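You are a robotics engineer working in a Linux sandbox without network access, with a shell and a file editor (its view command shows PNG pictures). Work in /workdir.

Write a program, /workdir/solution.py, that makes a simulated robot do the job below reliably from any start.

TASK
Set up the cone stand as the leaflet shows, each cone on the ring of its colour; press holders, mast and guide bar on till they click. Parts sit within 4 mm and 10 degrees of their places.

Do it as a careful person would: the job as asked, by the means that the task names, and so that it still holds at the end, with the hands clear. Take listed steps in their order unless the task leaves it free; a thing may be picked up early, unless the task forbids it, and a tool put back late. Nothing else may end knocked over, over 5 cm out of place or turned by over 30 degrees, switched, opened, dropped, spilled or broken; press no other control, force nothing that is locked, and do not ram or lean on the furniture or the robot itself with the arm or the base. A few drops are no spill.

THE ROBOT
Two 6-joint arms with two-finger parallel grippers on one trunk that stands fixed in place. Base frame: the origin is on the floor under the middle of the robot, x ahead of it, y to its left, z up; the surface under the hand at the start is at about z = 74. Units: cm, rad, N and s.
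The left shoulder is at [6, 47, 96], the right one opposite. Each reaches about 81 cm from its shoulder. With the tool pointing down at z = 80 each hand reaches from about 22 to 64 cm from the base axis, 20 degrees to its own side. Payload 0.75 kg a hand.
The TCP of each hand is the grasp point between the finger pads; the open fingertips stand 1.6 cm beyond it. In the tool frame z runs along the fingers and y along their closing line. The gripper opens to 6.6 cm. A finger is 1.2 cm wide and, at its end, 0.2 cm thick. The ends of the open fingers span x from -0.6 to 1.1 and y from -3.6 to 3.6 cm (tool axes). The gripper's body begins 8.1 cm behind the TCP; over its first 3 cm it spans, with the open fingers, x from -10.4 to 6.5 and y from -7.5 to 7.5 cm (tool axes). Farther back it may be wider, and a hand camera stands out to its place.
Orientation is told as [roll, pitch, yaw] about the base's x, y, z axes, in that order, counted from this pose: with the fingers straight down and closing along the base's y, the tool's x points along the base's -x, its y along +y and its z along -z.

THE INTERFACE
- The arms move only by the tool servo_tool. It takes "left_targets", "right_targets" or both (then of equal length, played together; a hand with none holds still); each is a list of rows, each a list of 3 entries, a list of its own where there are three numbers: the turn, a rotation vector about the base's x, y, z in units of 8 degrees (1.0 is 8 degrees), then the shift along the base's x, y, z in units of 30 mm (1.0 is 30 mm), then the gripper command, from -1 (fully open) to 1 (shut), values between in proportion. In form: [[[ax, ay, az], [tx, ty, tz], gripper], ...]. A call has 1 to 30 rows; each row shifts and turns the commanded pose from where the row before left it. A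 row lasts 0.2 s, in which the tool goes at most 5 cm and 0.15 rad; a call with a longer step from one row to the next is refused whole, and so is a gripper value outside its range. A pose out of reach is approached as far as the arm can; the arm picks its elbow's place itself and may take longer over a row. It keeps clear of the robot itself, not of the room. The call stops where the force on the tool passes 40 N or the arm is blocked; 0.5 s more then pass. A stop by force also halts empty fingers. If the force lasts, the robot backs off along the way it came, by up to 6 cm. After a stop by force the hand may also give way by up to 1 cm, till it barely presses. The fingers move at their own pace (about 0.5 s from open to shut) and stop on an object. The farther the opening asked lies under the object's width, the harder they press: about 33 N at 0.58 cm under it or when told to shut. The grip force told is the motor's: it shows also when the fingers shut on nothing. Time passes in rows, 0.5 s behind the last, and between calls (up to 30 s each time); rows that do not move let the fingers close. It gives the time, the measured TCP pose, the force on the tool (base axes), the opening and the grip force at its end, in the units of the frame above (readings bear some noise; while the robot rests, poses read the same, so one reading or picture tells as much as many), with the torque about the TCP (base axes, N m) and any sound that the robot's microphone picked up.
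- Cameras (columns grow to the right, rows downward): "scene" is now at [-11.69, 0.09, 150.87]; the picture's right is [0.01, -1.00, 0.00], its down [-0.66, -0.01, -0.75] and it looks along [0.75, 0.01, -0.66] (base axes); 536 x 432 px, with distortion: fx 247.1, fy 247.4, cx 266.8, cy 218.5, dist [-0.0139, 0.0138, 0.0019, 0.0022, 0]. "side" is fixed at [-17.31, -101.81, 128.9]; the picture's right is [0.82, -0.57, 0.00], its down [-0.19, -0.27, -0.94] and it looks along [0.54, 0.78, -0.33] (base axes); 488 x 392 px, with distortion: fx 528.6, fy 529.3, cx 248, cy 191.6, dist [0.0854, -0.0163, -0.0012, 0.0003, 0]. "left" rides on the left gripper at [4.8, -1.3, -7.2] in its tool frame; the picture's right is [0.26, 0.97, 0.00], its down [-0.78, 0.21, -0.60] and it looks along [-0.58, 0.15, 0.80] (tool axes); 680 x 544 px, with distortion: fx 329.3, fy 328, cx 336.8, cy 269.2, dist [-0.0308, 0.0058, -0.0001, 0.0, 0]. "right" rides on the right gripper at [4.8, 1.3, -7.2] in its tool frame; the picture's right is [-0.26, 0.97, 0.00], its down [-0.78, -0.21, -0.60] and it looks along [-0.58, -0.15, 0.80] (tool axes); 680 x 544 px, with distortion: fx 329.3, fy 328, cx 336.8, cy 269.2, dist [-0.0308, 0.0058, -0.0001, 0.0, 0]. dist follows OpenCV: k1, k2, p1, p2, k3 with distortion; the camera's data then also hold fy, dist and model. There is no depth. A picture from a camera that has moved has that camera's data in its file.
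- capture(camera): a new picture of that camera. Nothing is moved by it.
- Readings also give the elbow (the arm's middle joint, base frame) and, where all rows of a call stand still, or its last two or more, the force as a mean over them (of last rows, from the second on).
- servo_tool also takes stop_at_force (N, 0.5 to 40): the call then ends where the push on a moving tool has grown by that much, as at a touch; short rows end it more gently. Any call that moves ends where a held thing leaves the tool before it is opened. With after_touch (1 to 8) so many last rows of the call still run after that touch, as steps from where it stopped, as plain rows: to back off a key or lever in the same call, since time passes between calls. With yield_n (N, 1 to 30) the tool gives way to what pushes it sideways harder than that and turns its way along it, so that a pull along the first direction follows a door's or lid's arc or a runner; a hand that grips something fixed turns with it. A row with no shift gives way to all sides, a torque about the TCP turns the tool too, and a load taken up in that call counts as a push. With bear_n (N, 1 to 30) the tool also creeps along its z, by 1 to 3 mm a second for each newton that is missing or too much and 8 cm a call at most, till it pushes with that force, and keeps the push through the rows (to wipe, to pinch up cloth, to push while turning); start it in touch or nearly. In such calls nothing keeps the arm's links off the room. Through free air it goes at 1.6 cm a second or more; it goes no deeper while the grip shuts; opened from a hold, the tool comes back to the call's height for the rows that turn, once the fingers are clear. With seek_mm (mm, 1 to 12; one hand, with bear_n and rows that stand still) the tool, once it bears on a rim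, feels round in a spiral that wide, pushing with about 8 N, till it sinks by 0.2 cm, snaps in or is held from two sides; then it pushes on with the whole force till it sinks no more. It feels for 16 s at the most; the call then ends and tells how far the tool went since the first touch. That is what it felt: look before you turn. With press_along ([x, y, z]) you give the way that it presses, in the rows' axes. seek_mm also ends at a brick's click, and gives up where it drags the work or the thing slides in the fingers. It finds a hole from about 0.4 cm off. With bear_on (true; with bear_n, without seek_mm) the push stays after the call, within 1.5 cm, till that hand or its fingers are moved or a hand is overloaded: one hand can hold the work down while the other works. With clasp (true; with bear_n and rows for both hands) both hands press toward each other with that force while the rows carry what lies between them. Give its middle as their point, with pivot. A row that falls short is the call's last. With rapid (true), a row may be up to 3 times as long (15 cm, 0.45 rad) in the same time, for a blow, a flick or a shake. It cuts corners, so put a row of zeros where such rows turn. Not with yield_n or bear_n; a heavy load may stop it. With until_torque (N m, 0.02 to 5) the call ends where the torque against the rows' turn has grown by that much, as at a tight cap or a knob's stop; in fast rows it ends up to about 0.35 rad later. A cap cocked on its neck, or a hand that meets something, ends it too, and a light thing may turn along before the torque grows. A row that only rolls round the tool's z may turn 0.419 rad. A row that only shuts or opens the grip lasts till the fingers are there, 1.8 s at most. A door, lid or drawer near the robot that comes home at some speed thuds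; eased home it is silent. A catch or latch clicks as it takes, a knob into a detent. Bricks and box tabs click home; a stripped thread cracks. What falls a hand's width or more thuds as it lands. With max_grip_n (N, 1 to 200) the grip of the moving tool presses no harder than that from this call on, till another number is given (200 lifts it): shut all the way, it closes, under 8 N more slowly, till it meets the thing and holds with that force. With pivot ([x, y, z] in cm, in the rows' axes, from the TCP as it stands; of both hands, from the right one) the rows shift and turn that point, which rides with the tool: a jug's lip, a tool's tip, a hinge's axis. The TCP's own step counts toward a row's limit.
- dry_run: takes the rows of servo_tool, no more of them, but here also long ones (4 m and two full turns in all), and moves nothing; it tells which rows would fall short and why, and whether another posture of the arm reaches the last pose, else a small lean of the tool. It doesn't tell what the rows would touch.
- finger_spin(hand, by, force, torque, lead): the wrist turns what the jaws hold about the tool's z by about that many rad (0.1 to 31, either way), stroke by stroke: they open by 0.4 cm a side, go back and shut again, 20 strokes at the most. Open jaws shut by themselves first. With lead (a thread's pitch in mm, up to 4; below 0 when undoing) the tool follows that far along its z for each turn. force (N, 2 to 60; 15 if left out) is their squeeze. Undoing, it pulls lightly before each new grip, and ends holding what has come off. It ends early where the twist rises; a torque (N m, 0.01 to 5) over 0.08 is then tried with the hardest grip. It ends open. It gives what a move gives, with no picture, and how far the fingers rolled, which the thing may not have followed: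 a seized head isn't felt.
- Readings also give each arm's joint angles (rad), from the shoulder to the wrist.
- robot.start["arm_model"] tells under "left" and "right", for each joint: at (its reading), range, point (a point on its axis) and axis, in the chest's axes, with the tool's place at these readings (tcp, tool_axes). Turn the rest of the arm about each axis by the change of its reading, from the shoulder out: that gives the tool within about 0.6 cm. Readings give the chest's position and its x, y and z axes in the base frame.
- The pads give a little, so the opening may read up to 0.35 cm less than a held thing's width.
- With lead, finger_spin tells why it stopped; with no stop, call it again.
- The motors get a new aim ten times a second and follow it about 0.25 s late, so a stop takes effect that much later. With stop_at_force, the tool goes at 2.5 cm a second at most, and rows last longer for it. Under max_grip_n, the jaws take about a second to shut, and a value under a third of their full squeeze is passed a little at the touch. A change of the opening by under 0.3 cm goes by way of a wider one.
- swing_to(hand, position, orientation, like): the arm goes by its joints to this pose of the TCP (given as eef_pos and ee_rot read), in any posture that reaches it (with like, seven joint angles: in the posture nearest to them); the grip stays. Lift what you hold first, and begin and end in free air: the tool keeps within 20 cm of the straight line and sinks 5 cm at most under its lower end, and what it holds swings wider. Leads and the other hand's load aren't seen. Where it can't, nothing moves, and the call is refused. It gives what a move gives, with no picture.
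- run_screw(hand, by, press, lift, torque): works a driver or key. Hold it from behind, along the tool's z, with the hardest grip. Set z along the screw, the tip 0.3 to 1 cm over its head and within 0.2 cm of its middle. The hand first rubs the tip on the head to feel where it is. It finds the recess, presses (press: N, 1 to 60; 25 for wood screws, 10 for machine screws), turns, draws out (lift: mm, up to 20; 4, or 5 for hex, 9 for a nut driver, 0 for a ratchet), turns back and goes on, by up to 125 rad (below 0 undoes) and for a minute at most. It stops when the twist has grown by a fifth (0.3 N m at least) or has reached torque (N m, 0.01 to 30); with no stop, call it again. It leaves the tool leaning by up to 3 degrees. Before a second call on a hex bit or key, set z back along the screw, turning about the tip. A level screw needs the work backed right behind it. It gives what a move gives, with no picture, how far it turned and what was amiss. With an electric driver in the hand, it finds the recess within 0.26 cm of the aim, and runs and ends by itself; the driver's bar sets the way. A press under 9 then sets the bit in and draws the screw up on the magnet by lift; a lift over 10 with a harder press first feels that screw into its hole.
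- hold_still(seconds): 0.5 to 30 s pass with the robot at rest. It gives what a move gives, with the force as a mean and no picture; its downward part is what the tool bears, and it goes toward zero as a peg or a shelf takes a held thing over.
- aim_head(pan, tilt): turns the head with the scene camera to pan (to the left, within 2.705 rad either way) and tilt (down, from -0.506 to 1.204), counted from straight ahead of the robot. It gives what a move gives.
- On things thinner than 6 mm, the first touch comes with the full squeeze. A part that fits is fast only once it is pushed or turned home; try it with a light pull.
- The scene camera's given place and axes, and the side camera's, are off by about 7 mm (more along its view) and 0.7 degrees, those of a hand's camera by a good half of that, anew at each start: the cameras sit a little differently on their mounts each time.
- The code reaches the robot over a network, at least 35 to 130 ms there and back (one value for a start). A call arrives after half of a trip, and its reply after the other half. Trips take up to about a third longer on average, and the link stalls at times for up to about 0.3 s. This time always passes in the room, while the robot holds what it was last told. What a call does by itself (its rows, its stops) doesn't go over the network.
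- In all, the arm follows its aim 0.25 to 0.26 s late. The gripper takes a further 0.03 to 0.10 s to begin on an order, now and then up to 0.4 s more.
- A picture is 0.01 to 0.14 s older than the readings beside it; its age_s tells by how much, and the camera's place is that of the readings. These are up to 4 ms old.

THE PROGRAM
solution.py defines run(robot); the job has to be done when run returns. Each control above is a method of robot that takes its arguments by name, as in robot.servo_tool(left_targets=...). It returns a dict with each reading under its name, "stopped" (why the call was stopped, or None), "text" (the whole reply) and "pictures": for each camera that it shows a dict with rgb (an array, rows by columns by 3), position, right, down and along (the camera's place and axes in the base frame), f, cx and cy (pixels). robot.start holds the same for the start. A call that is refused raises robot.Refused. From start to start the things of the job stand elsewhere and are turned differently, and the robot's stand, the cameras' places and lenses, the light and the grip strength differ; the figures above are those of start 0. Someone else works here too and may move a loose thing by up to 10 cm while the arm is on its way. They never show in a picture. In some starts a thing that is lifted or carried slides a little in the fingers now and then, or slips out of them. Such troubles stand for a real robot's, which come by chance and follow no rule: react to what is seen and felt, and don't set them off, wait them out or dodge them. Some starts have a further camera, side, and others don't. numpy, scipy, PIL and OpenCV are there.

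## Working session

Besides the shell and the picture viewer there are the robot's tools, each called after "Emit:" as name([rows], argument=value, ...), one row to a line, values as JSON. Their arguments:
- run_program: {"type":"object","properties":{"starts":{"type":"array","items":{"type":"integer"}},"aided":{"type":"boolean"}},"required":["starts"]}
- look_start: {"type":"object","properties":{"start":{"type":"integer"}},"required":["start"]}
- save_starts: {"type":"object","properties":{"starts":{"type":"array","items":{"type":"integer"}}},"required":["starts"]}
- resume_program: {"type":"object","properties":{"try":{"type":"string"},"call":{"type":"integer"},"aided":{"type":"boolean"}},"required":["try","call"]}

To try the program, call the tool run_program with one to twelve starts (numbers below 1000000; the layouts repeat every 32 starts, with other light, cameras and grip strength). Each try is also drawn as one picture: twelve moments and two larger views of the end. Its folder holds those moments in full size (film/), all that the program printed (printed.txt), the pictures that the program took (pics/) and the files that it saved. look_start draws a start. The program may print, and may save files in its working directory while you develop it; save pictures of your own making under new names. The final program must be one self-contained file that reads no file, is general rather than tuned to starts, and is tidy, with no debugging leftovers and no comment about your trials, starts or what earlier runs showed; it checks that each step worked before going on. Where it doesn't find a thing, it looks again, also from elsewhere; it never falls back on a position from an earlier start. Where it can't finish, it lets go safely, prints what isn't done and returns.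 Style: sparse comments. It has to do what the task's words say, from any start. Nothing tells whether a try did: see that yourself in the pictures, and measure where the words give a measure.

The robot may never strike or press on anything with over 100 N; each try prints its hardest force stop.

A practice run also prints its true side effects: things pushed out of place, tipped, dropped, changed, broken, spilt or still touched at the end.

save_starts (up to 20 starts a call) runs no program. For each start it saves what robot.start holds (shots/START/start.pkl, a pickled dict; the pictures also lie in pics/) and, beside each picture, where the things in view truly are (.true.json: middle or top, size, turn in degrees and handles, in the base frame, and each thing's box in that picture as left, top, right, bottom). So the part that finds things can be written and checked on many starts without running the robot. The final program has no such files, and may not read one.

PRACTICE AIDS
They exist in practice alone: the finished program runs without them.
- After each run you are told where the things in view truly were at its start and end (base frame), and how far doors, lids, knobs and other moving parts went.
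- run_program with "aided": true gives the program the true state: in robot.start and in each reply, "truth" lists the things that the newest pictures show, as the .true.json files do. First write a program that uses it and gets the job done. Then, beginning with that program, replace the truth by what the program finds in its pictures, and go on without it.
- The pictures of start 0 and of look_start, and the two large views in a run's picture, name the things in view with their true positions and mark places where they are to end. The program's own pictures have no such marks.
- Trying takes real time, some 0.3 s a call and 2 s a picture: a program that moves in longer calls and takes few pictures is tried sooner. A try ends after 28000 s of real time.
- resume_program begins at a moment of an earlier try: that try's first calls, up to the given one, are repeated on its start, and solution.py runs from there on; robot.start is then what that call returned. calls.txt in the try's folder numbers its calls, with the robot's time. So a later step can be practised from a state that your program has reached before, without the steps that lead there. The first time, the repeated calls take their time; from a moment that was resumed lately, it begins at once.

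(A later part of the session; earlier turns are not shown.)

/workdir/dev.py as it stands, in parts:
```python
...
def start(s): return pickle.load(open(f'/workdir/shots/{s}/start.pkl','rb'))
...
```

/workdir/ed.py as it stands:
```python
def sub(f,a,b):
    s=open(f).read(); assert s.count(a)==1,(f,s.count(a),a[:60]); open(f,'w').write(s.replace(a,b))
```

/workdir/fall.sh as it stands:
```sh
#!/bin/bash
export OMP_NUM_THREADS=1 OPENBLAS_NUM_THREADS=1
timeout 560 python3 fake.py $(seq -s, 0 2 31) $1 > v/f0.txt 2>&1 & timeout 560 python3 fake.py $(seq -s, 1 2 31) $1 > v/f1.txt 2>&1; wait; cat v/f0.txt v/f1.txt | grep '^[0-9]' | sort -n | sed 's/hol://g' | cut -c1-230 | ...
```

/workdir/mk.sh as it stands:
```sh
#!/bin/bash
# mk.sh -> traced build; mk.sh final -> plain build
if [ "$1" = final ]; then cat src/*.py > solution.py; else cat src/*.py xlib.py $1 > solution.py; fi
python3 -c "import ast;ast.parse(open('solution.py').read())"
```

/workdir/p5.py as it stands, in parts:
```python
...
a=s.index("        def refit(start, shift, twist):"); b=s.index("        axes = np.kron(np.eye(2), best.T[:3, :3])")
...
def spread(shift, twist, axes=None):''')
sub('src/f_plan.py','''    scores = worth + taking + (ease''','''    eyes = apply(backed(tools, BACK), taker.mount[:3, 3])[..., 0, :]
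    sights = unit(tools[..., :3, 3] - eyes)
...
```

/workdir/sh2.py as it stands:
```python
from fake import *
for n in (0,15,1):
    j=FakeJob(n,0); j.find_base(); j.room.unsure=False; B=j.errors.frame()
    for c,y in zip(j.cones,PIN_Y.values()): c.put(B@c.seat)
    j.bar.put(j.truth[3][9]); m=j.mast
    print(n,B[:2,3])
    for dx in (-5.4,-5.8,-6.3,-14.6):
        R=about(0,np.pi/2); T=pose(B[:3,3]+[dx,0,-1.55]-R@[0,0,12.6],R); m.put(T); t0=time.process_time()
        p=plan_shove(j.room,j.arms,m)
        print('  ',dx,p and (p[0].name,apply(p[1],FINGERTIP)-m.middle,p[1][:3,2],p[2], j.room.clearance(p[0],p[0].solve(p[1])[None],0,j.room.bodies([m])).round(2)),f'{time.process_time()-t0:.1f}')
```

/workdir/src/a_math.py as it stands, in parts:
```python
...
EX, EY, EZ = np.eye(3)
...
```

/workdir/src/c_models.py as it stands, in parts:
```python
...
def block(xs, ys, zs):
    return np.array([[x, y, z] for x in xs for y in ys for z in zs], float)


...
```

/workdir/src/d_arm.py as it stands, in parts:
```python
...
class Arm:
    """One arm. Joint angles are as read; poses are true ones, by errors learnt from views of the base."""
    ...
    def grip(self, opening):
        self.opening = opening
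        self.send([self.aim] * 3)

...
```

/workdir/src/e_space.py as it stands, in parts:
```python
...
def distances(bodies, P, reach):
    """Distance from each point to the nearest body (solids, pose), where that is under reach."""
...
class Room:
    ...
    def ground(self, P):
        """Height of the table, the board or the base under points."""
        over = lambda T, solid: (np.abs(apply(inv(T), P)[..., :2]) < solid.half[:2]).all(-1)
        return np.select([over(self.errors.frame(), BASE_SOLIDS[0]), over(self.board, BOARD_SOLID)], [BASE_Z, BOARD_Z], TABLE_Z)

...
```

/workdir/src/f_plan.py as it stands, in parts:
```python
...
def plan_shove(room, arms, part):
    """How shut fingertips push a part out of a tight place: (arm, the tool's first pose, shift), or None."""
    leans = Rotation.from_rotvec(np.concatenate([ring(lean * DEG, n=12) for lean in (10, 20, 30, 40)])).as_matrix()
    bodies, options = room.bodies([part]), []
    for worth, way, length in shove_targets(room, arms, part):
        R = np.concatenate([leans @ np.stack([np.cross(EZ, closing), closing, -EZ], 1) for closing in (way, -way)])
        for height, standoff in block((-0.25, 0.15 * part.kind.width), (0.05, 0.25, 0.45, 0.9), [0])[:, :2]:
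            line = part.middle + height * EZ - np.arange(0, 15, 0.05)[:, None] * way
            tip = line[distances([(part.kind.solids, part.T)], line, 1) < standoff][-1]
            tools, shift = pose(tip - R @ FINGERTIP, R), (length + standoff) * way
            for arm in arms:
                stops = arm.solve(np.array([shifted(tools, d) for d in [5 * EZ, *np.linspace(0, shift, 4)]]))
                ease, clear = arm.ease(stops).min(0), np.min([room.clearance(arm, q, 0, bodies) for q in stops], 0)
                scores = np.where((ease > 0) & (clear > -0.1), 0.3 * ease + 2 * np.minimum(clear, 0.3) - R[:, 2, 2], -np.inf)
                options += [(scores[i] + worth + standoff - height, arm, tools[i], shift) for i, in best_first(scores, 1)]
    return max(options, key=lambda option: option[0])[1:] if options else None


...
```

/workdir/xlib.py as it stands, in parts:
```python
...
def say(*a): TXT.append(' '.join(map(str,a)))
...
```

```bash
cd /workdir && cat > e1.py <<'E'
from ed import sub
sub('src/f_plan.py','''        for height, standoff in block((-0.25, 0.15 * part.kind.width), (0.05, 0.25, 0.45, 0.9), [0])[:, :2]:
            line = part.middle + height * EZ - np.arange(0, 15, 0.05)[:, None] * way
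            tip = line[distances([(part.kind.solids, part.T)], line, 1) < standoff][-1]
''','''        line = part.middle - np.arange(0, 15, 0.05)[:, None] * way
        for standoff, _, height in block((-0.1, 0.15, 0.4, 0.9), [0], np.array([0.3, 0.65]) * part.kind.width):
            tip = line[distances([(part.kind.solids, part.T)], line, 1) < standoff][-1]
            tip[2] = room.ground(part.middle) + height
''')
E
python3 e1.py; python3 sh2.py 2>&1 | tail -15 | cut -c1-200
cat > drop.py <<'E'

# dev: lets go of some parts on the way, to practise finding and fetching them again
PATIENCE=7; _follow=Arm.follow; DROPS={}; RNG=[]
def follow(a,path,free=True):
    p=a.load
    if not RNG: RNG.append(np.random.default_rng(int(abs(a.robot.start['left_eef_pos'][0])*1e4)+int(abs(a.robot.start['right_eef_pos'][1])*1e2)))
    g=RNG[0]
    if p is not None and p not in DROPS: DROPS[p]=g.choice([0,1,2],p=[.4,.3,.3] if not p.kind.round else [.7,.1,.2])
    if p is None or not DROPS[p] or not free or a.other.load is p: return _follow(a,path,free)
    DROPS[p]-=1
    if DROPS[p]: return _follow(a,path,free)
    k=int(g.integers(max(len(path)//4,1),len(path)+1)); _follow(a,path[:k],free); say('    DROP',p.name,p.middle); a.grip(p.kind.wide); a.grip(0)
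    return _follow(a,path[k:] if k<len(path) else path[-1:],free)
Arm.follow=follow
E
./mk.sh drop.py; ./fall.sh 0 | cut -c1-150 | awk '{print $1,$2,$3,$4,$5,$(NF-8),$(NF-7),$(NF-6),$(NF-5),$(NF-4),$(NF-3),$(NF-2),$(NF-1),$NF}' | head -40
```

```text
0 [58.   0.5]
   -5.4 ('left', array([ 0.  , 13.45, -0.29]), array([ 0.43, -0.25, -0.87]), array([  0. , -12.9,   0. ]), array([0.17])) 2.8
   -5.8 ('left', array([ 0.65, -0.  , -0.29]), array([ 0.5 , -0.  , -0.87]), array([-2.15,  0.  ,  0.  ]), array([0.24])) 2.8
   -6.3 ('right', array([ 1.4 , -0.  , -0.29]), array([ 0.56,  0.32, -0.77]), array([-2.9,  0. ,  0. ]), array([0.04])) 3.3
   -14.6 ('left', array([-0.4 ,  0.  ,  0.13]), array([-0.17, -0.3 , -0.94]), array([1.9, 0. , 0. ]), array([-0.06])) 3.8
15 [53.   0.5]
   -5.4 ('left', array([ 0.4 , -0.  , -0.29]), array([ 0.64, -0.  , -0.77]), array([-1.9,  0. ,  0. ]), array([0.19])) 3.6
   -5.8 ('left', array([ 0.65, -0.  , -0.29]), array([ 0.5 , -0.  , -0.87]), array([-2.15,  0.  ,  0.  ]), array([0.24])) 3.8
   -6.3 ('left', array([ 1.4 , -0.  , -0.29]), array([ 0.64, -0.  , -0.77]), array([-2.9,  0. ,  0. ]), array([0.09])) 4.2
   -14.6 ('right', array([  0.  , -13.45,  -0.29]), array([ 0.  ,  0.17, -0.98]), array([0. , 2.9, 0. ]), array([0.31])) 2.7
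1 [43.  -9.5]
   -5.4 ('right', array([ 0.4 ,  0.  , -0.29]), array([ 0.5 , -0.  , -0.87]), array([-1.9,  0. ,  0. ]), array([0.14])) 4.9
   -5.8 ('right', array([ 0.65,  0.  , -0.29]), array([ 0.5 , -0.  , -0.87]), array([-2.15,  0.  ,  0.  ]), array([0.24])) 5.9
   -6.3 ('right', array([ 1.4 ,  0.  , -0.29]), array([ 0.5 , -0.  , -0.87]), array([-2.9,  0. ,  0. ]), array([0.04])) 5.5
   -14.6 ('right', array([-0.4 ,  0.  ,  0.13]), array([-0.17,  0.  , -0.98]), array([1.9, 0. , 0. ]), array([-0.05])) 3.2
0 [58. 0.5] OK L5.4 mas:L1.8 HAND [14,65,e0.9] gui:L1.1 HAND [-3x,90,e1.0] | (0.3, 't
1 [43. -9.5] OK L5.4 mas:R2.5 [14,55,e1.0] gui:R4.5 [-0,10,e1.0] | (-0.12, 'insert right th
2 [53. -4.5] OK L5.4 HAND mas:R2.6 [14,55,e0.6] gui:R3.1 [-3,40,e0.6] | (0.28, 'take right
3 [48. 5.5] OK R5.4 [14,70,e1.0] gui:L3.6 [-3,30,e1.0] | (0.25, 'take left the gu
4 [53. -4.5] OK R5.4 [14,55,e0.6] gui:L0.4 HAND [3,40,e0.7] | (0.38, 'take left th
5 [48. 0.5] OK R5.4 [17,70,e0.9] gui:L4.1 [3,40,e1.0] | (0.37, 'take right the ma
6 [58. 0.5] OK R5.4 mas:L1.8 HAND [14,65,e0.9] gui:R0.9 HAND [-3x,90,e1.0] | (0.13, '
7 [53. 5.5] OK L5.4 HAND [16,65,e0.9] gui:L3.6 [3,40,e0.8] | (0.38, 'take left th
8 [53. 5.5] OK R5.4 mas:L2.3 HAND [17,55,e1.0] gui:L3.6 [3,40,e0.8] | (0.04, 'take right
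9 [53. -9.5] OK L5.3 [14,55,e0.9] gui:R3.7 [-3,40,e1.0] | (0.27, 'take right the b
10 [48. -9.5] OK R5.4 [14,55,e1.0] gui:R4.3 [0,40,e1.0] | (-0.07, 'insert right the gui
11 [58. -4.5] OK R5.4 HAND [16,55,e0.8] gui:L0.7 HAND [3x,90,e0.9] | (0.25, 'take left
12 [53. -4.5] OK R5.4 [14,55,e0.6] gui:R3.0 [3,40,e0.6] | (0.27, 'take right the b
13 [53. 5.5] OK R5.4 mas:L2.4 HAND [16,55,e1.0] gui:L3.4 [-3,40,e0.8] | (0.31, 'take left
14 [58. 5.5] OK L5.4 HAND [17,65,e0.7] gui:L0.9 HAND [3x,90,e1.0] | (0.13, 'take left
15 [53. 0.5] OK L5.4 HAND [16,45,e1.0] gui:R-9.7 DOWN gui:R1.3 HAND [-3x,90,e1.0] | (-
16 [53. 0.5] OK R5.4 HAND [16,75,e1.0] gui:L1.2 HAND [-3x,90,e1.0] | (0.3, 'take left
17 [53. 0.5] OK R5.4 HAND [17,55,e1.0] gui:L-9.0 DOWN gui:L1.4 HAND [-3x,90,e1.0] | (0
18 [53. 5.5] OK L5.4 [16,55,e1.0] gui:L3.6 [3,40,e0.8] | (0.38, 'take left the ma
19 [53. 5.5] OK L5.4 [17,55,e1.0] gui:L3.6 [3,40,e0.8] | (0.38, 'take left the ma
20 [48. 0.5] OK L5.4 gui:L1.4 HAND [3x,90,e1.0] | (0.1, 'take left the gu
21 [58. 0.5] OK R5.4 mas:L1.8 HAND [14,65,e0.9] gui:L1.1 HAND [-3x,90,e1.0] | (0.27, 'take
22 [53. -4.5] OK R5.4 mas:R2.6 [14,55,e0.6] gui:R3.4 [-3,40,e0.6] | (0.39, 'take right the
23 [53. 5.5] OK L5.4 [16,55,e1.0] gui:L3.6 [3,40,e0.8] | (0.38, 'take left the ma
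24 [53. 5.5] OK L5.4 mas:L2.3 HAND [17,55,e1.0] gui:L3.6 [3,40,e0.8] | (0.34, 'take l
25 [53. 0.5] OK L5.4 HAND [16,55,e1.0] gui:L1.2 HAND [-3x,90,e1.0] | (0.3, 'take left
26 [53. -4.5] OK L5.4 mas:R2.6 [14,55,e0.6] gui:R0.3 [-3,40,e0.6] | (-0.21, 'take right the
27 [53. 5.5] OK L5.4 HAND [16,65,e0.9] gui:L3.6 [3,40,e0.8] | (0.38, 'take left t
28 [53. 10.5] OK R5.3 mas:L3.0 [14,70,e1.0] gui:L-9.4 DOWN gui:L3.9 [3,40,e1.0] | (-0.07, '
29 [53. 5.5] OK L5.4 HAND mas:L2.4 HAND [16,65,e0.9] gui:R1.0 HAND [-3,40,e0.9] | (-0.09,
30 [53. 5.5] OK L5.4 HAND [16,55,e1.0] gui:L3.6 [3,40,e0.8] | (0.38, 'take left t
31 [48. 5.5] OK L5.4 mas:L2.9 [14,70,e1.0] gui:L4.2 [0,40,e1.0] | (-0.06, 'insert left the
```

Emit:
run_program(starts=[2,3,6,9,10,14,17,28], aided=true)

```text
start 2: the program ran to its end; ended at 1271 s after 504 calls; force stops 0; side effects: none; picture: runs/030_start2/film.png
truly, at the start (base frame, cm): overlock cone middle [70.3, -31.5, 76.3], turned 76.0 degrees; overlock cone middle [51.0, 30.9, 79.3], turned 48.0 degrees; overlock cone middle [30.1, -43.4, 76.3], turned -26.0 degrees; overlock cone middle [59.7, 21.8, 80.6], turned -177.0 degrees; cone holder middle [50.8, 21.5, 77.4], turned 170.0 degrees; cone holder middle [41.0, 32.2, 76.1], turned -177.0 degrees; cone holder middle [51.8, -40.8, 76.1], turned 176.0 degrees; cone holder middle [42.8, -40.2, 76.1], turned -151.0 degrees; stand mast middle [42.5, -4.4, 76.6], turned -120.0 degrees; guide bar middle [33.8, -13.4, 76.1], turned -72.0 degrees; cone stand board middle [47.5, -4.5, 75.3], turned -90.0 degrees; stand base middle [53.0, -4.5, 78.3], turned -90.0 degrees
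truly, at the end (base frame, cm): overlock cone middle [52.9, 7.4, 83.2], turned 150.0 degrees; overlock cone middle [52.9, 0.1, 83.1], turned 125.0 degrees; overlock cone middle [53.0, -9.3, 83.2], turned 113.0 degrees; overlock cone middle [52.9, -16.6, 83.1], turned 121.0 degrees; cone holder middle [53.0, 7.4, 79.7], turned 111.0 degrees; cone holder middle [53.0, 0.2, 79.6], turned 67.0 degrees; cone holder middle [52.9, -16.6, 79.6], turned 91.0 degrees; cone holder middle [53.0, -9.4, 79.7], turned 103.0 degrees; stand mast middle [53.0, -4.6, 90.3], turned 92.0 degrees; guide bar middle [53.0, -4.6, 102.9], turned -85.0 degrees
Trouble: a holder slipped out of the hand
Trouble: a holder slipped out of the hand
Trouble: the blue cone slipped out of the hand
Trouble: the guide bar slipped out of the hand
Trouble: the guide bar wasn't found
Trouble: the guide bar wasn't found
Trouble: the guide bar wasn't found
Trouble: the guide bar wasn't found
Trouble: the guide bar wasn't found
Trouble: the guide bar wasn't found
Trouble: the guide bar wasn't found
Not fitted: the guide bar
sim 1271 real 1636 cpu 202 looks 165 fmax 13

start 3: the program ran to its end; ended at 1162 s after 456 calls; force stops 0; side effects: none; picture: runs/030_start3/film.png
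truly, at the start (base frame, cm): overlock cone middle [44.8, -35.4, 76.4], turned 17.0 degrees; overlock cone middle [51.0, 26.1, 80.6], turned 155.0 degrees; overlock cone middle [62.5, -30.3, 76.3], turned 48.0 degrees; overlock cone middle [30.1, 41.4, 79.3], turned -37.0 degrees; cone holder middle [52.9, 34.6, 77.4], turned -74.0 degrees; cone holder middle [42.5, 34.1, 77.4], turned 142.0 degrees; cone holder middle [44.7, -17.8, 77.4], turned 106.0 degrees; cone holder middle [28.3, -20.3, 77.4], turned -172.0 degrees; stand mast middle [37.5, 5.6, 76.6], turned -119.0 degrees; guide bar middle [29.5, 13.3, 76.1], turned -88.0 degrees; cone stand board middle [42.5, 5.5, 75.3], turned -90.0 degrees; stand base middle [48.0, 5.5, 78.3], turned -90.0 degrees; cone stand leaflet middle [74.2, 2.8, 87.3], turned -88.0 degrees
truly, at the end (base frame, cm): overlock cone middle [48.1, 17.5, 83.1], turned 35.0 degrees; overlock cone middle [47.9, 10.3, 83.1], turned 114.0 degrees; overlock cone middle [48.1, 0.7, 83.1], turned 7.0 degrees; overlock cone middle [47.8, -6.5, 83.1], turned -178.0 degrees; cone holder middle [48.0, 17.5, 79.6], turned -84.0 degrees; cone holder middle [47.9, 0.7, 79.6], turned -65.0 degrees; cone holder middle [47.9, -6.5, 79.6], turned 56.0 degrees; stand mast middle [47.9, 5.5, 90.3], turned 90.0 degrees; guide bar middle [47.9, 5.5, 102.8], turned -91.0 degrees
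Trouble: a holder slipped out of the hand
Trouble: a holder slipped out of the hand
Trouble: a holder slipped out of the hand
Trouble: the yellow cone slipped out of the hand
Trouble: the red cone slipped out of the hand
Trouble: the green cone slipped out of the hand
Trouble: the guide bar slipped out of the hand
The cone stand is set up.
sim 1162 real 1484 cpu 142 looks 112 fmax 13

start 6: the program ran to its end; ended at 1111 s after 442 calls; force stops 0; side effects: none; picture: runs/030_start6/film.png
truly, at the start (base frame, cm): overlock cone middle [59.7, -26.9, 80.6], turned -83.0 degrees; overlock cone middle [50.1, 31.2, 80.6], turned -89.0 degrees; overlock cone middle [46.2, -33.3, 79.3], turned 101.0 degrees; overlock cone middle [57.7, 39.3, 76.4], turned -173.0 degrees; cone holder middle [36.7, 32.1, 77.0], turned 83.0 degrees; cone holder middle [42.0, -0.1, 77.4], turned -81.0 degrees; cone holder middle [54.7, -35.3, 76.1], turned -16.0 degrees; cone holder middle [37.0, -33.3, 76.1], turned 138.0 degrees; stand mast middle [47.5, 0.6, 76.6], turned -119.0 degrees; guide bar middle [46.2, -19.2, 76.1], turned 0.0 degrees; cone stand board middle [52.5, 0.5, 75.3], turned -90.0 degrees; stand base middle [58.0, 0.5, 78.3], turned -90.0 degrees
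truly, at the end (base frame, cm): overlock cone middle [58.1, 12.6, 83.2], turned -23.0 degrees; overlock cone middle [58.2, 5.3, 83.1], turned -30.0 degrees; overlock cone middle [58.2, -4.1, 83.1], turned -44.0 degrees; overlock cone middle [58.1, -11.3, 83.1], turned -68.0 degrees; cone holder middle [58.1, 12.6, 79.7], turned -103.0 degrees; cone holder middle [58.1, 5.4, 79.6], turned -107.0 degrees; cone holder middle [58.1, -11.4, 79.6], turned -89.0 degrees; cone holder middle [58.1, -4.2, 79.6], turned -87.0 degrees; stand mast middle [58.1, 0.6, 90.3], turned 90.0 degrees; guide bar middle [58.1, 0.6, 102.8], turned -91.0 degrees
Trouble: a holder slipped out of the hand
Trouble: the red cone slipped out of the hand
Trouble: the mast slipped out of the hand
Trouble: the mast has turned in the hand
Trouble: the guide bar slipped out of the hand
Trouble: the hand missed the guide bar
The cone stand is set up.
sim 1111 real 1504 cpu 138 looks 109 fmax 24

start 9: the program ran to its end; ended at 822 s after 333 calls; force stops 0; side effects: none; picture: runs/030_start9/film.png
truly, at the start (base frame, cm): overlock cone middle [54.8, -37.0, 80.6], turned -47.0 degrees; overlock cone middle [49.0, 29.6, 76.3], turned -13.0 degrees; overlock cone middle [37.4, -28.0, 80.6], turned 102.0 degrees; overlock cone middle [60.0, 30.8, 76.4], turned 176.0 degrees; cone holder middle [44.4, 10.7, 77.4], turned 1.0 degrees; cone holder middle [34.5, 9.7, 77.4], turned 38.0 degrees; cone holder middle [39.7, -44.4, 76.1], turned -156.0 degrees; cone holder middle [48.2, -44.9, 76.1], turned 95.0 degrees; stand mast middle [42.5, -9.4, 76.6], turned -116.0 degrees; guide bar middle [34.8, -8.4, 76.1], turned -90.0 degrees; cone stand board middle [47.5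, -9.5, 75.3], turned -90.0 degrees; stand base middle [53.0, -9.5, 78.3], turned -90.0 degrees; cone stand leaflet middle [77.3, -0.7, 87.3], turned -89.0 degrees
truly, at the end (base frame, cm): overlock cone middle [53.0, 2.5, 83.1], turned -92.0 degrees; overlock cone middle [53.1, -4.6, 83.1], turned -51.0 degrees; overlock cone middle [53.0, -14.2, 83.1], turned 132.0 degrees; overlock cone middle [52.9, -21.6, 83.2], turned -89.0 degrees; cone holder middle [53.1, 2.5, 79.6], turned 59.0 degrees; cone holder middle [53.1, -4.7, 79.6], turned 53.0 degrees; cone holder middle [53.0, -14.3, 79.6], turned 7.0 degrees; cone holder middle [53.0, -21.5, 79.7], turned -75.0 degrees; stand mast middle [53.0, -9.5, 90.3], turned 92.0 degrees; guide bar middle [53.0, -9.5, 102.8], turned -89.0 degrees
Trouble: a holder slipped out of the hand
Trouble: the red cone slipped out of the hand
Trouble: the mast slipped out of the hand
The cone stand is set up.
sim 822 real 1134 cpu 115 looks 82 fmax 12

start 10: the program ran to its end; ended at 1621 s after 623 calls; force stops 0; side effects: none; picture: runs/030_start10/film.png
truly, at the start (base frame, cm): overlock cone middle [39.4, -45.4, 79.3], turned 130.0 degrees; overlock cone middle [36.9, 12.5, 80.6], turned -36.0 degrees; overlock cone middle [51.5, -30.9, 80.6], turned 155.0 degrees; overlock cone middle [51.8, 16.8, 80.6], turned -85.0 degrees; cone holder middle [28.4, 9.7, 77.4], turned -23.0 degrees; cone holder middle [44.6, 25.9, 76.1], turned 83.0 degrees; cone holder middle [33.3, -30.0, 77.4], turned -76.0 degrees; cone holder middle [50.7, -40.1, 77.4], turned -92.0 degrees; stand mast middle [37.5, -9.4, 76.6], turned -120.0 degrees; guide bar middle [31.7, -9.5, 76.3], turned -90.0 degrees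; cone stand board middle [42.5, -9.5, 75.3], turned -90.0 degrees; stand base middle [48.0, -9.5, 78.3], turned -90.0 degrees
truly, at the end (base frame, cm): overlock cone middle [47.9, 2.5, 83.1], turned 87.0 degrees; overlock cone middle [48.0, -4.8, 83.2], turned -138.0 degrees; overlock cone middle [48.0, -14.2, 83.1], turned 158.0 degrees; overlock cone middle [47.9, -21.5, 83.2], turned -158.0 degrees; cone holder middle [48.0, -14.3, 79.6], turned 139.0 degrees; cone holder middle [48.0, 2.5, 79.6], turned -155.0 degrees; cone holder middle [48.0, -4.7, 79.7], turned 155.0 degrees; cone holder middle [48.0, -21.5, 79.7], turned 115.0 degrees; stand mast middle [48.0, -9.5, 90.3], turned 90.0 degrees; guide bar middle [48.0, -9.5, 102.8], turned 91.0 degrees
Trouble: a holder slipped out of the hand
Trouble: a holder slipped out of the hand
Trouble: a holder slipped out of the hand
Trouble: a holder wasn't found
Trouble: a holder wasn't found
Trouble: a holder wasn't found
Trouble: a holder wasn't found
Trouble: a holder slipped out of the hand
Trouble: the red cone slipped out of the hand
Trouble: the blue cone slipped out of the hand
Trouble: the mast has turned in the hand
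Trouble: the right arm can't reach
The cone stand is set up.
sim 1621 real 2021 cpu 264 looks 184 fmax 14

start 14: the program ran to its end; ended at 1139 s after 444 calls; force stops 0; side effects: none; picture: runs/030_start14/film.png
truly, at the start (base frame, cm): overlock cone middle [55.9, -14.7, 80.6], turned 90.0 degrees; overlock cone middle [52.8, 39.8, 79.3], turned 28.0 degrees; overlock cone middle [40.6, -12.4, 80.6], turned -147.0 degrees; overlock cone middle [43.6, 27.1, 80.6], turned 68.0 degrees; cone holder middle [37.7, 38.4, 76.8], turned -35.0 degrees; cone holder middle [55.8, 25.1, 77.4], turned 177.0 degrees; cone holder middle [35.7, -20.6, 76.8], turned -70.0 degrees; cone holder middle [47.3, -28.0, 76.1], turned 34.0 degrees; stand mast middle [47.5, 5.6, 76.6], turned -110.0 degrees; guide bar middle [37.7, 6.5, 76.1], turned -90.0 degrees; cone stand board middle [52.5, 5.5, 75.3], turned -90.0 degrees; stand base middle [58.0, 5.5, 78.3], turned -90.0 degrees
truly, at the end (base frame, cm): overlock cone middle [58.1, 17.4, 83.1], turned -148.0 degrees; overlock cone middle [58.1, 10.3, 83.2], turned 151.0 degrees; overlock cone middle [58.1, 0.7, 83.1], turned -57.0 degrees; overlock cone middle [58.0, -6.5, 83.1], turned 76.0 degrees; cone holder middle [58.0, 10.3, 79.7], turned -104.0 degrees; cone holder middle [58.0, 17.5, 79.6], turned -138.0 degrees; cone holder middle [58.0, 0.7, 79.6], turned 163.0 degrees; cone holder middle [58.0, -6.5, 79.6], turned 110.0 degrees; stand mast middle [58.0, 5.5, 90.3], turned -89.0 degrees; guide bar middle [58.0, 5.5, 102.8], turned 90.0 degrees
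Trouble: a holder slipped out of the hand
Trouble: the blue cone slipped out of the hand
Trouble: the blue cone wasn't found
Trouble: the blue cone wasn't found
The cone stand is set up.
sim 1138 real 1484 cpu 177 looks 126 fmax 15

start 17: the program ran to its end; ended at 1417 s after 513 calls; force stops 0; side effects: none; picture: runs/030_start17/film.png
truly, at the start (base frame, cm): overlock cone middle [57.0, -29.3, 80.6], turned -90.0 degrees; overlock cone middle [48.3, 34.5, 79.3], turned -162.0 degrees; overlock cone middle [46.1, -30.3, 80.6], turned -180.0 degrees; overlock cone middle [59.9, 28.3, 80.6], turned 64.0 degrees; cone holder middle [35.0, 24.7, 77.4], turned -2.0 degrees; cone holder middle [37.0, 36.6, 76.1], turned 172.0 degrees; cone holder middle [33.6, -15.8, 77.4], turned 85.0 degrees; cone holder middle [45.1, -23.2, 77.4], turned -77.0 degrees; stand mast middle [42.5, 0.6, 76.6], turned -125.0 degrees; guide bar middle [31.4, 4.3, 75.0], turned 85.0 degrees; cone stand board middle [47.5, 0.5, 75.3], turned -90.0 degrees; stand base middle [53.0, 0.5, 78.3], turned -90.0 degrees
truly, at the end (base frame, cm): overlock cone middle [52.9, 12.5, 83.1], turned -111.0 degrees; overlock cone middle [53.0, 5.3, 83.1], turned 16.0 degrees; overlock cone middle [53.0, -4.3, 83.1], turned -6.0 degrees; overlock cone middle [53.0, -11.4, 83.1], turned -14.0 degrees; cone holder middle [52.9, 5.3, 79.6], turned -140.0 degrees; cone holder middle [52.9, 12.5, 79.6], turned -170.0 degrees; cone holder middle [52.9, -4.3, 79.6], turned -129.0 degrees; cone holder middle [52.9, -11.5, 79.6], turned 44.0 degrees; stand mast middle [52.9, 0.5, 90.3], turned 90.0 degrees; guide bar middle [52.9, 0.5, 102.8], turned -90.0 degrees
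Trouble: a holder slipped out of the hand
Trouble: a holder slipped out of the hand
Trouble: the guide bar slipped out of the hand
Trouble: the hand didn't get to the guide bar
Trouble: no grip on the guide bar
The cone stand is set up.
sim 1417 real 1673 cpu 202 looks 145 fmax 18

start 28: the program ran to its end; ended at 940 s after 365 calls; force stops 0; side effects: none; picture: runs/030_start28/film.png
truly, at the start (base frame, cm): overlock cone middle [70.4, -16.3, 76.4], turned 92.0 degrees; overlock cone middle [54.5, 31.4, 80.6], turned 85.0 degrees; overlock cone middle [44.5, -24.1, 79.3], turned -24.0 degrees; overlock cone middle [50.2, 45.7, 79.3], turned -71.0 degrees; cone holder middle [38.5, 33.4, 77.4], turned -104.0 degrees; cone holder middle [61.9, 40.0, 77.4], turned 12.0 degrees; cone holder middle [51.9, -11.3, 77.4], turned 100.0 degrees; cone holder middle [32.8, -7.0, 77.4], turned -5.0 degrees; stand mast middle [42.5, 10.6, 76.6], turned -120.0 degrees; guide bar middle [31.6, 12.8, 74.9], turned -90.0 degrees; cone stand board middle [47.5, 10.5, 75.3], turned -90.0 degrees; stand base middle [53.0, 10.5, 78.3], turned -90.0 degrees
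truly, at the end (base frame, cm): overlock cone middle [52.9, 22.5, 83.2], turned -9.0 degrees; overlock cone middle [52.9, 15.2, 83.1], turned 86.0 degrees; overlock cone middle [53.0, 5.7, 83.1], turned -10.0 degrees; overlock cone middle [53.1, -1.5, 83.1], turned 56.0 degrees; cone holder middle [53.0, 15.3, 79.6], turned -124.0 degrees; cone holder middle [53.0, 22.5, 79.7], turned 76.0 degrees; cone holder middle [53.0, -1.5, 79.6], turned 59.0 degrees; cone holder middle [53.0, 5.7, 79.6], turned -37.0 degrees; stand mast middle [53.0, 10.5, 90.3], turned -92.0 degrees; guide bar middle [53.0, 10.5, 102.8], turned -89.0 degrees
Trouble: a holder slipped out of the hand
Trouble: the red cone slipped out of the hand
Trouble: the blue cone slipped out of the hand
The cone stand is set up.
sim 940 real 1244 cpu 125 looks 92 fmax 12
```

```bash
cd /workdir && ls && ls runs | tail -12 && wc -l src/* && cat mk.sh
```

```text
a2.py
base0.py
base1.py
col.py
cov.py
dbg.py
dev.py
drop.py
e1.py
e10.py
e2.py
e3.py
e4.py
e5.py
e6.py
e7.py
e8.py
e9.py
ed.py
f1.py
f2.py
fake.py
fall.sh
fault.py
faults.sh
fing.pkl
fing.py
g1.py
kin.py
lay.py
layouts.pkl
lv.py
lz.py
m1.py
m2.py
m3.py
m4.py
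mk.sh
mont.py
mv.py
ov.py
p1.py
p2.py
p3.py
p4.py
p5.py
p6.py
pics
pnp.pkl
rc.py
rc.sh
rep.py
res.py
rf.py
rfs.py
rg.py
ringcal.py
rl.py
rl2.py
rl3.py
rl4.py
rl5.py
rm.py
rp2.py
rp3.py
rp4.py
rp5.py
rp5.sh
rp6.py
rp6.sh
rp7.py
runs
sh1.py
sh2.py
shapefit.py
shots
sim.py
skip.py
solution.py
src
src_old2
src_old3
src_old4
src_old5
src_old6
src_old7
src_old8
src_old9
start0
t1.py
t10.py
t11.py
t12.py
t13.py
t14.py
t15.py
t16.py
t17.py
t18.py
t19.py
t2.py
t20.py
t21.py
t22.py
t23.py
t24.py
t25.py
t26.py
t27.py
t3.py
t30.py
t4.py
t5.py
t6.py
t7.py
t8.py
t9.py
tr.sh
v
xlib.py
029_start0
029_start1
029_start15
029_start20
030_start10
030_start14
030_start17
030_start2
030_start28
030_start3
030_start6
030_start9
    88 src/a_math.py
   311 src/b_vision.py
   139 src/c_models.py
   135 src/c_parts.py
   283 src/d_arm.py
   118 src/e_space.py
   205 src/f_plan.py
   232 src/g_find.py
   325 src/h_job.py
   476 src/i_job.py
  2312 total
#!/bin/bash
# mk.sh -> traced build; mk.sh final -> plain build
if [ "$1" = final ]; then cat src/*.py > solution.py; else cat src/*.py xlib.py $1 > solution.py; fi
python3 -c "import ast;ast.parse(open('solution.py').read())"
```

```bash
cd /workdir && cut -c1-200 runs/030_start2/trace.txt | tail -90
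```

```text
  look 91 left base True 0.11 0.1  0.3s
  look 92 left base True 0.04 0.1  0.3s
Trouble: the guide bar wasn't found
[347 t871 r1180] search 
  look 93 scene
  look 94 right base True 0.05 0.1  0.3s
  look 95 right base True 0.01 0.0  0.3s
  look 96 right base True 0.07 0.1  0.3s
  look 97 right base True 0.08 0.2  0.2s
  look 98 right base False 0.0 0.0  0.3s
  look 99 right base None 0.0 0.0  0.0s
  look 100 right base True 0.03 0.1  0.1s
  look 101 left base None 0.0 0.0  0.0s
  look 102 left base None 0.0 0.0  0.0s
  look 103 left base True 0.04 0.1  0.3s
  look 104 left base True 0.03 0.1  0.2s
Trouble: the guide bar wasn't found
[373 t939 r1263] search 
  look 105 scene
  look 106 right base True 0.03 0.1  0.2s
  look 107 right base True 0.02 0.0  0.3s
  look 108 right base True 0.01 0.1  0.2s
  look 109 right base True 0.04 0.1  0.2s
  look 110 right base True 0.01 0.1  0.3s
  look 111 right base None 0.0 0.0  0.0s
  look 112 right base True 0.02 0.1  0.1s
  look 113 left base None 0.0 0.0  0.0s
  look 114 left base None 0.0 0.0  0.0s
  look 115 left base True 0.04 0.1  0.2s
  look 116 left base True 0.02 0.0  0.2s
Trouble: the guide bar wasn't found
[399 t1001 r1328] search 
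  look 117 scene
  look 118 right base True 0.04 0.0  0.2s
  look 119 right base True 0.0 0.0  0.3s
  look 120 right base True 0.06 0.1  0.2s
  look 121 right base True 0.04 0.1  0.2s
  look 122 right base False 0.0 0.0  0.4s
  look 123 right base None 0.0 0.0  0.1s
  look 124 right base True 0.03 0.1  0.2s
  look 125 left base None 0.0 0.0  0.0s
  look 126 left base None 0.0 0.0  0.0s
  look 127 left base True 0.02 0.1  0.3s
  look 128 left base True 0.05 0.1  0.2s
Trouble: the guide bar wasn't found
[425 t1070 r1414] search 
  look 129 scene
  look 130 right base True 0.05 0.1  0.3s
  look 131 right base True 0.02 0.0  0.2s
  look 132 right base True 0.05 0.0  0.2s
  look 133 right base True 0.05 0.1  0.3s
  look 134 right base False 0.0 0.0  0.3s
  look 135 right base None 0.0 0.0  0.0s
  look 136 right base True 0.03 0.0  0.2s
  look 137 left base None 0.0 0.0  0.1s
  look 138 left base None 0.0 0.0  0.0s
  look 139 left base True 0.03 0.0  0.3s
  look 140 left base True 0.02 0.1  0.3s
Trouble: the guide bar wasn't found
[451 t1138 r1493] search 
  look 141 scene
  look 142 right base True 0.01 0.0  0.4s
  look 143 right base True 0.03 0.0  0.2s
  look 144 right base True 0.03 0.0  0.3s
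  look 145 right base True 0.03 0.0  0.2s
  look 146 right base False 0.0 0.0  0.4s
  look 147 right base None 0.0 0.0  0.0s
  look 148 right base True 0.02 0.0  0.2s
  look 149 left base None 0.0 0.0  0.0s
  look 150 left base None 0.0 0.0  0.0s
  look 151 left base True 0.03 0.0  0.2s
  look 152 left base True 0.03 0.1  0.2s
Trouble: the guide bar wasn't found
[477 t1204 r1568] search 
  look 153 scene
  look 154 right base True 0.07 0.0  0.3s
  look 155 right base True 0.02 0.0  0.3s
  look 156 right base True 0.01 0.1  0.3s
  look 157 right base True 0.06 0.1  0.2s
  look 158 right base True 0.03 0.1  0.2s
  look 159 right base None 0.0 0.0  0.0s
  look 160 right base True 0.01 0.1  0.2s
  look 161 left base None 0.0 0.0  0.0s
  look 162 left base None 0.0 0.0  0.0s
  look 163 left base True 0.03 0.0  0.2s
  look 164 left base True 0.04 0.0  0.2s
Trouble: the guide bar wasn't found
[503 t1266 r1630] finish 
Not fitted: the guide bar
sim 1271 real 1636 cpu 202 looks 165 fmax 13
```

```bash
cd /workdir && grep -n -i "bar\|DROP\|Trouble" runs/030_start2/trace.txt | cut -c1-220 | head -70
```

```text
77:    DROP a holder [ 54.98 -17.48  87.19]
78:Trouble: a holder slipped out of the hand
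91:    DROP a holder [41.33 32.09 80.14]
92:Trouble: a holder slipped out of the hand
193:    DROP the blue cone [60.11 21.66 83.3 ]
194:Trouble: the blue cone slipped out of the hand
311:    choose_grip the guide bar: 2.33 right pinch [-0.   -3.4   1.25] z [ 0.    0.64 -0.77] toolz [-0.22  0.61 -0.76]
312:[309 t780 r1088] take right the guide bar
320:[316 t794 r1104] insert right the guide bar
321:    DROP the guide bar [ 53.36  -4.62 106.37]
322:Trouble: the guide bar slipped out of the hand
336:Trouble: the guide bar wasn't found
350:Trouble: the guide bar wasn't found
364:Trouble: the guide bar wasn't found
378:Trouble: the guide bar wasn't found
392:Trouble: the guide bar wasn't found
406:Trouble: the guide bar wasn't found
420:Trouble: the guide bar wasn't found
422:Not fitted: the guide bar
```

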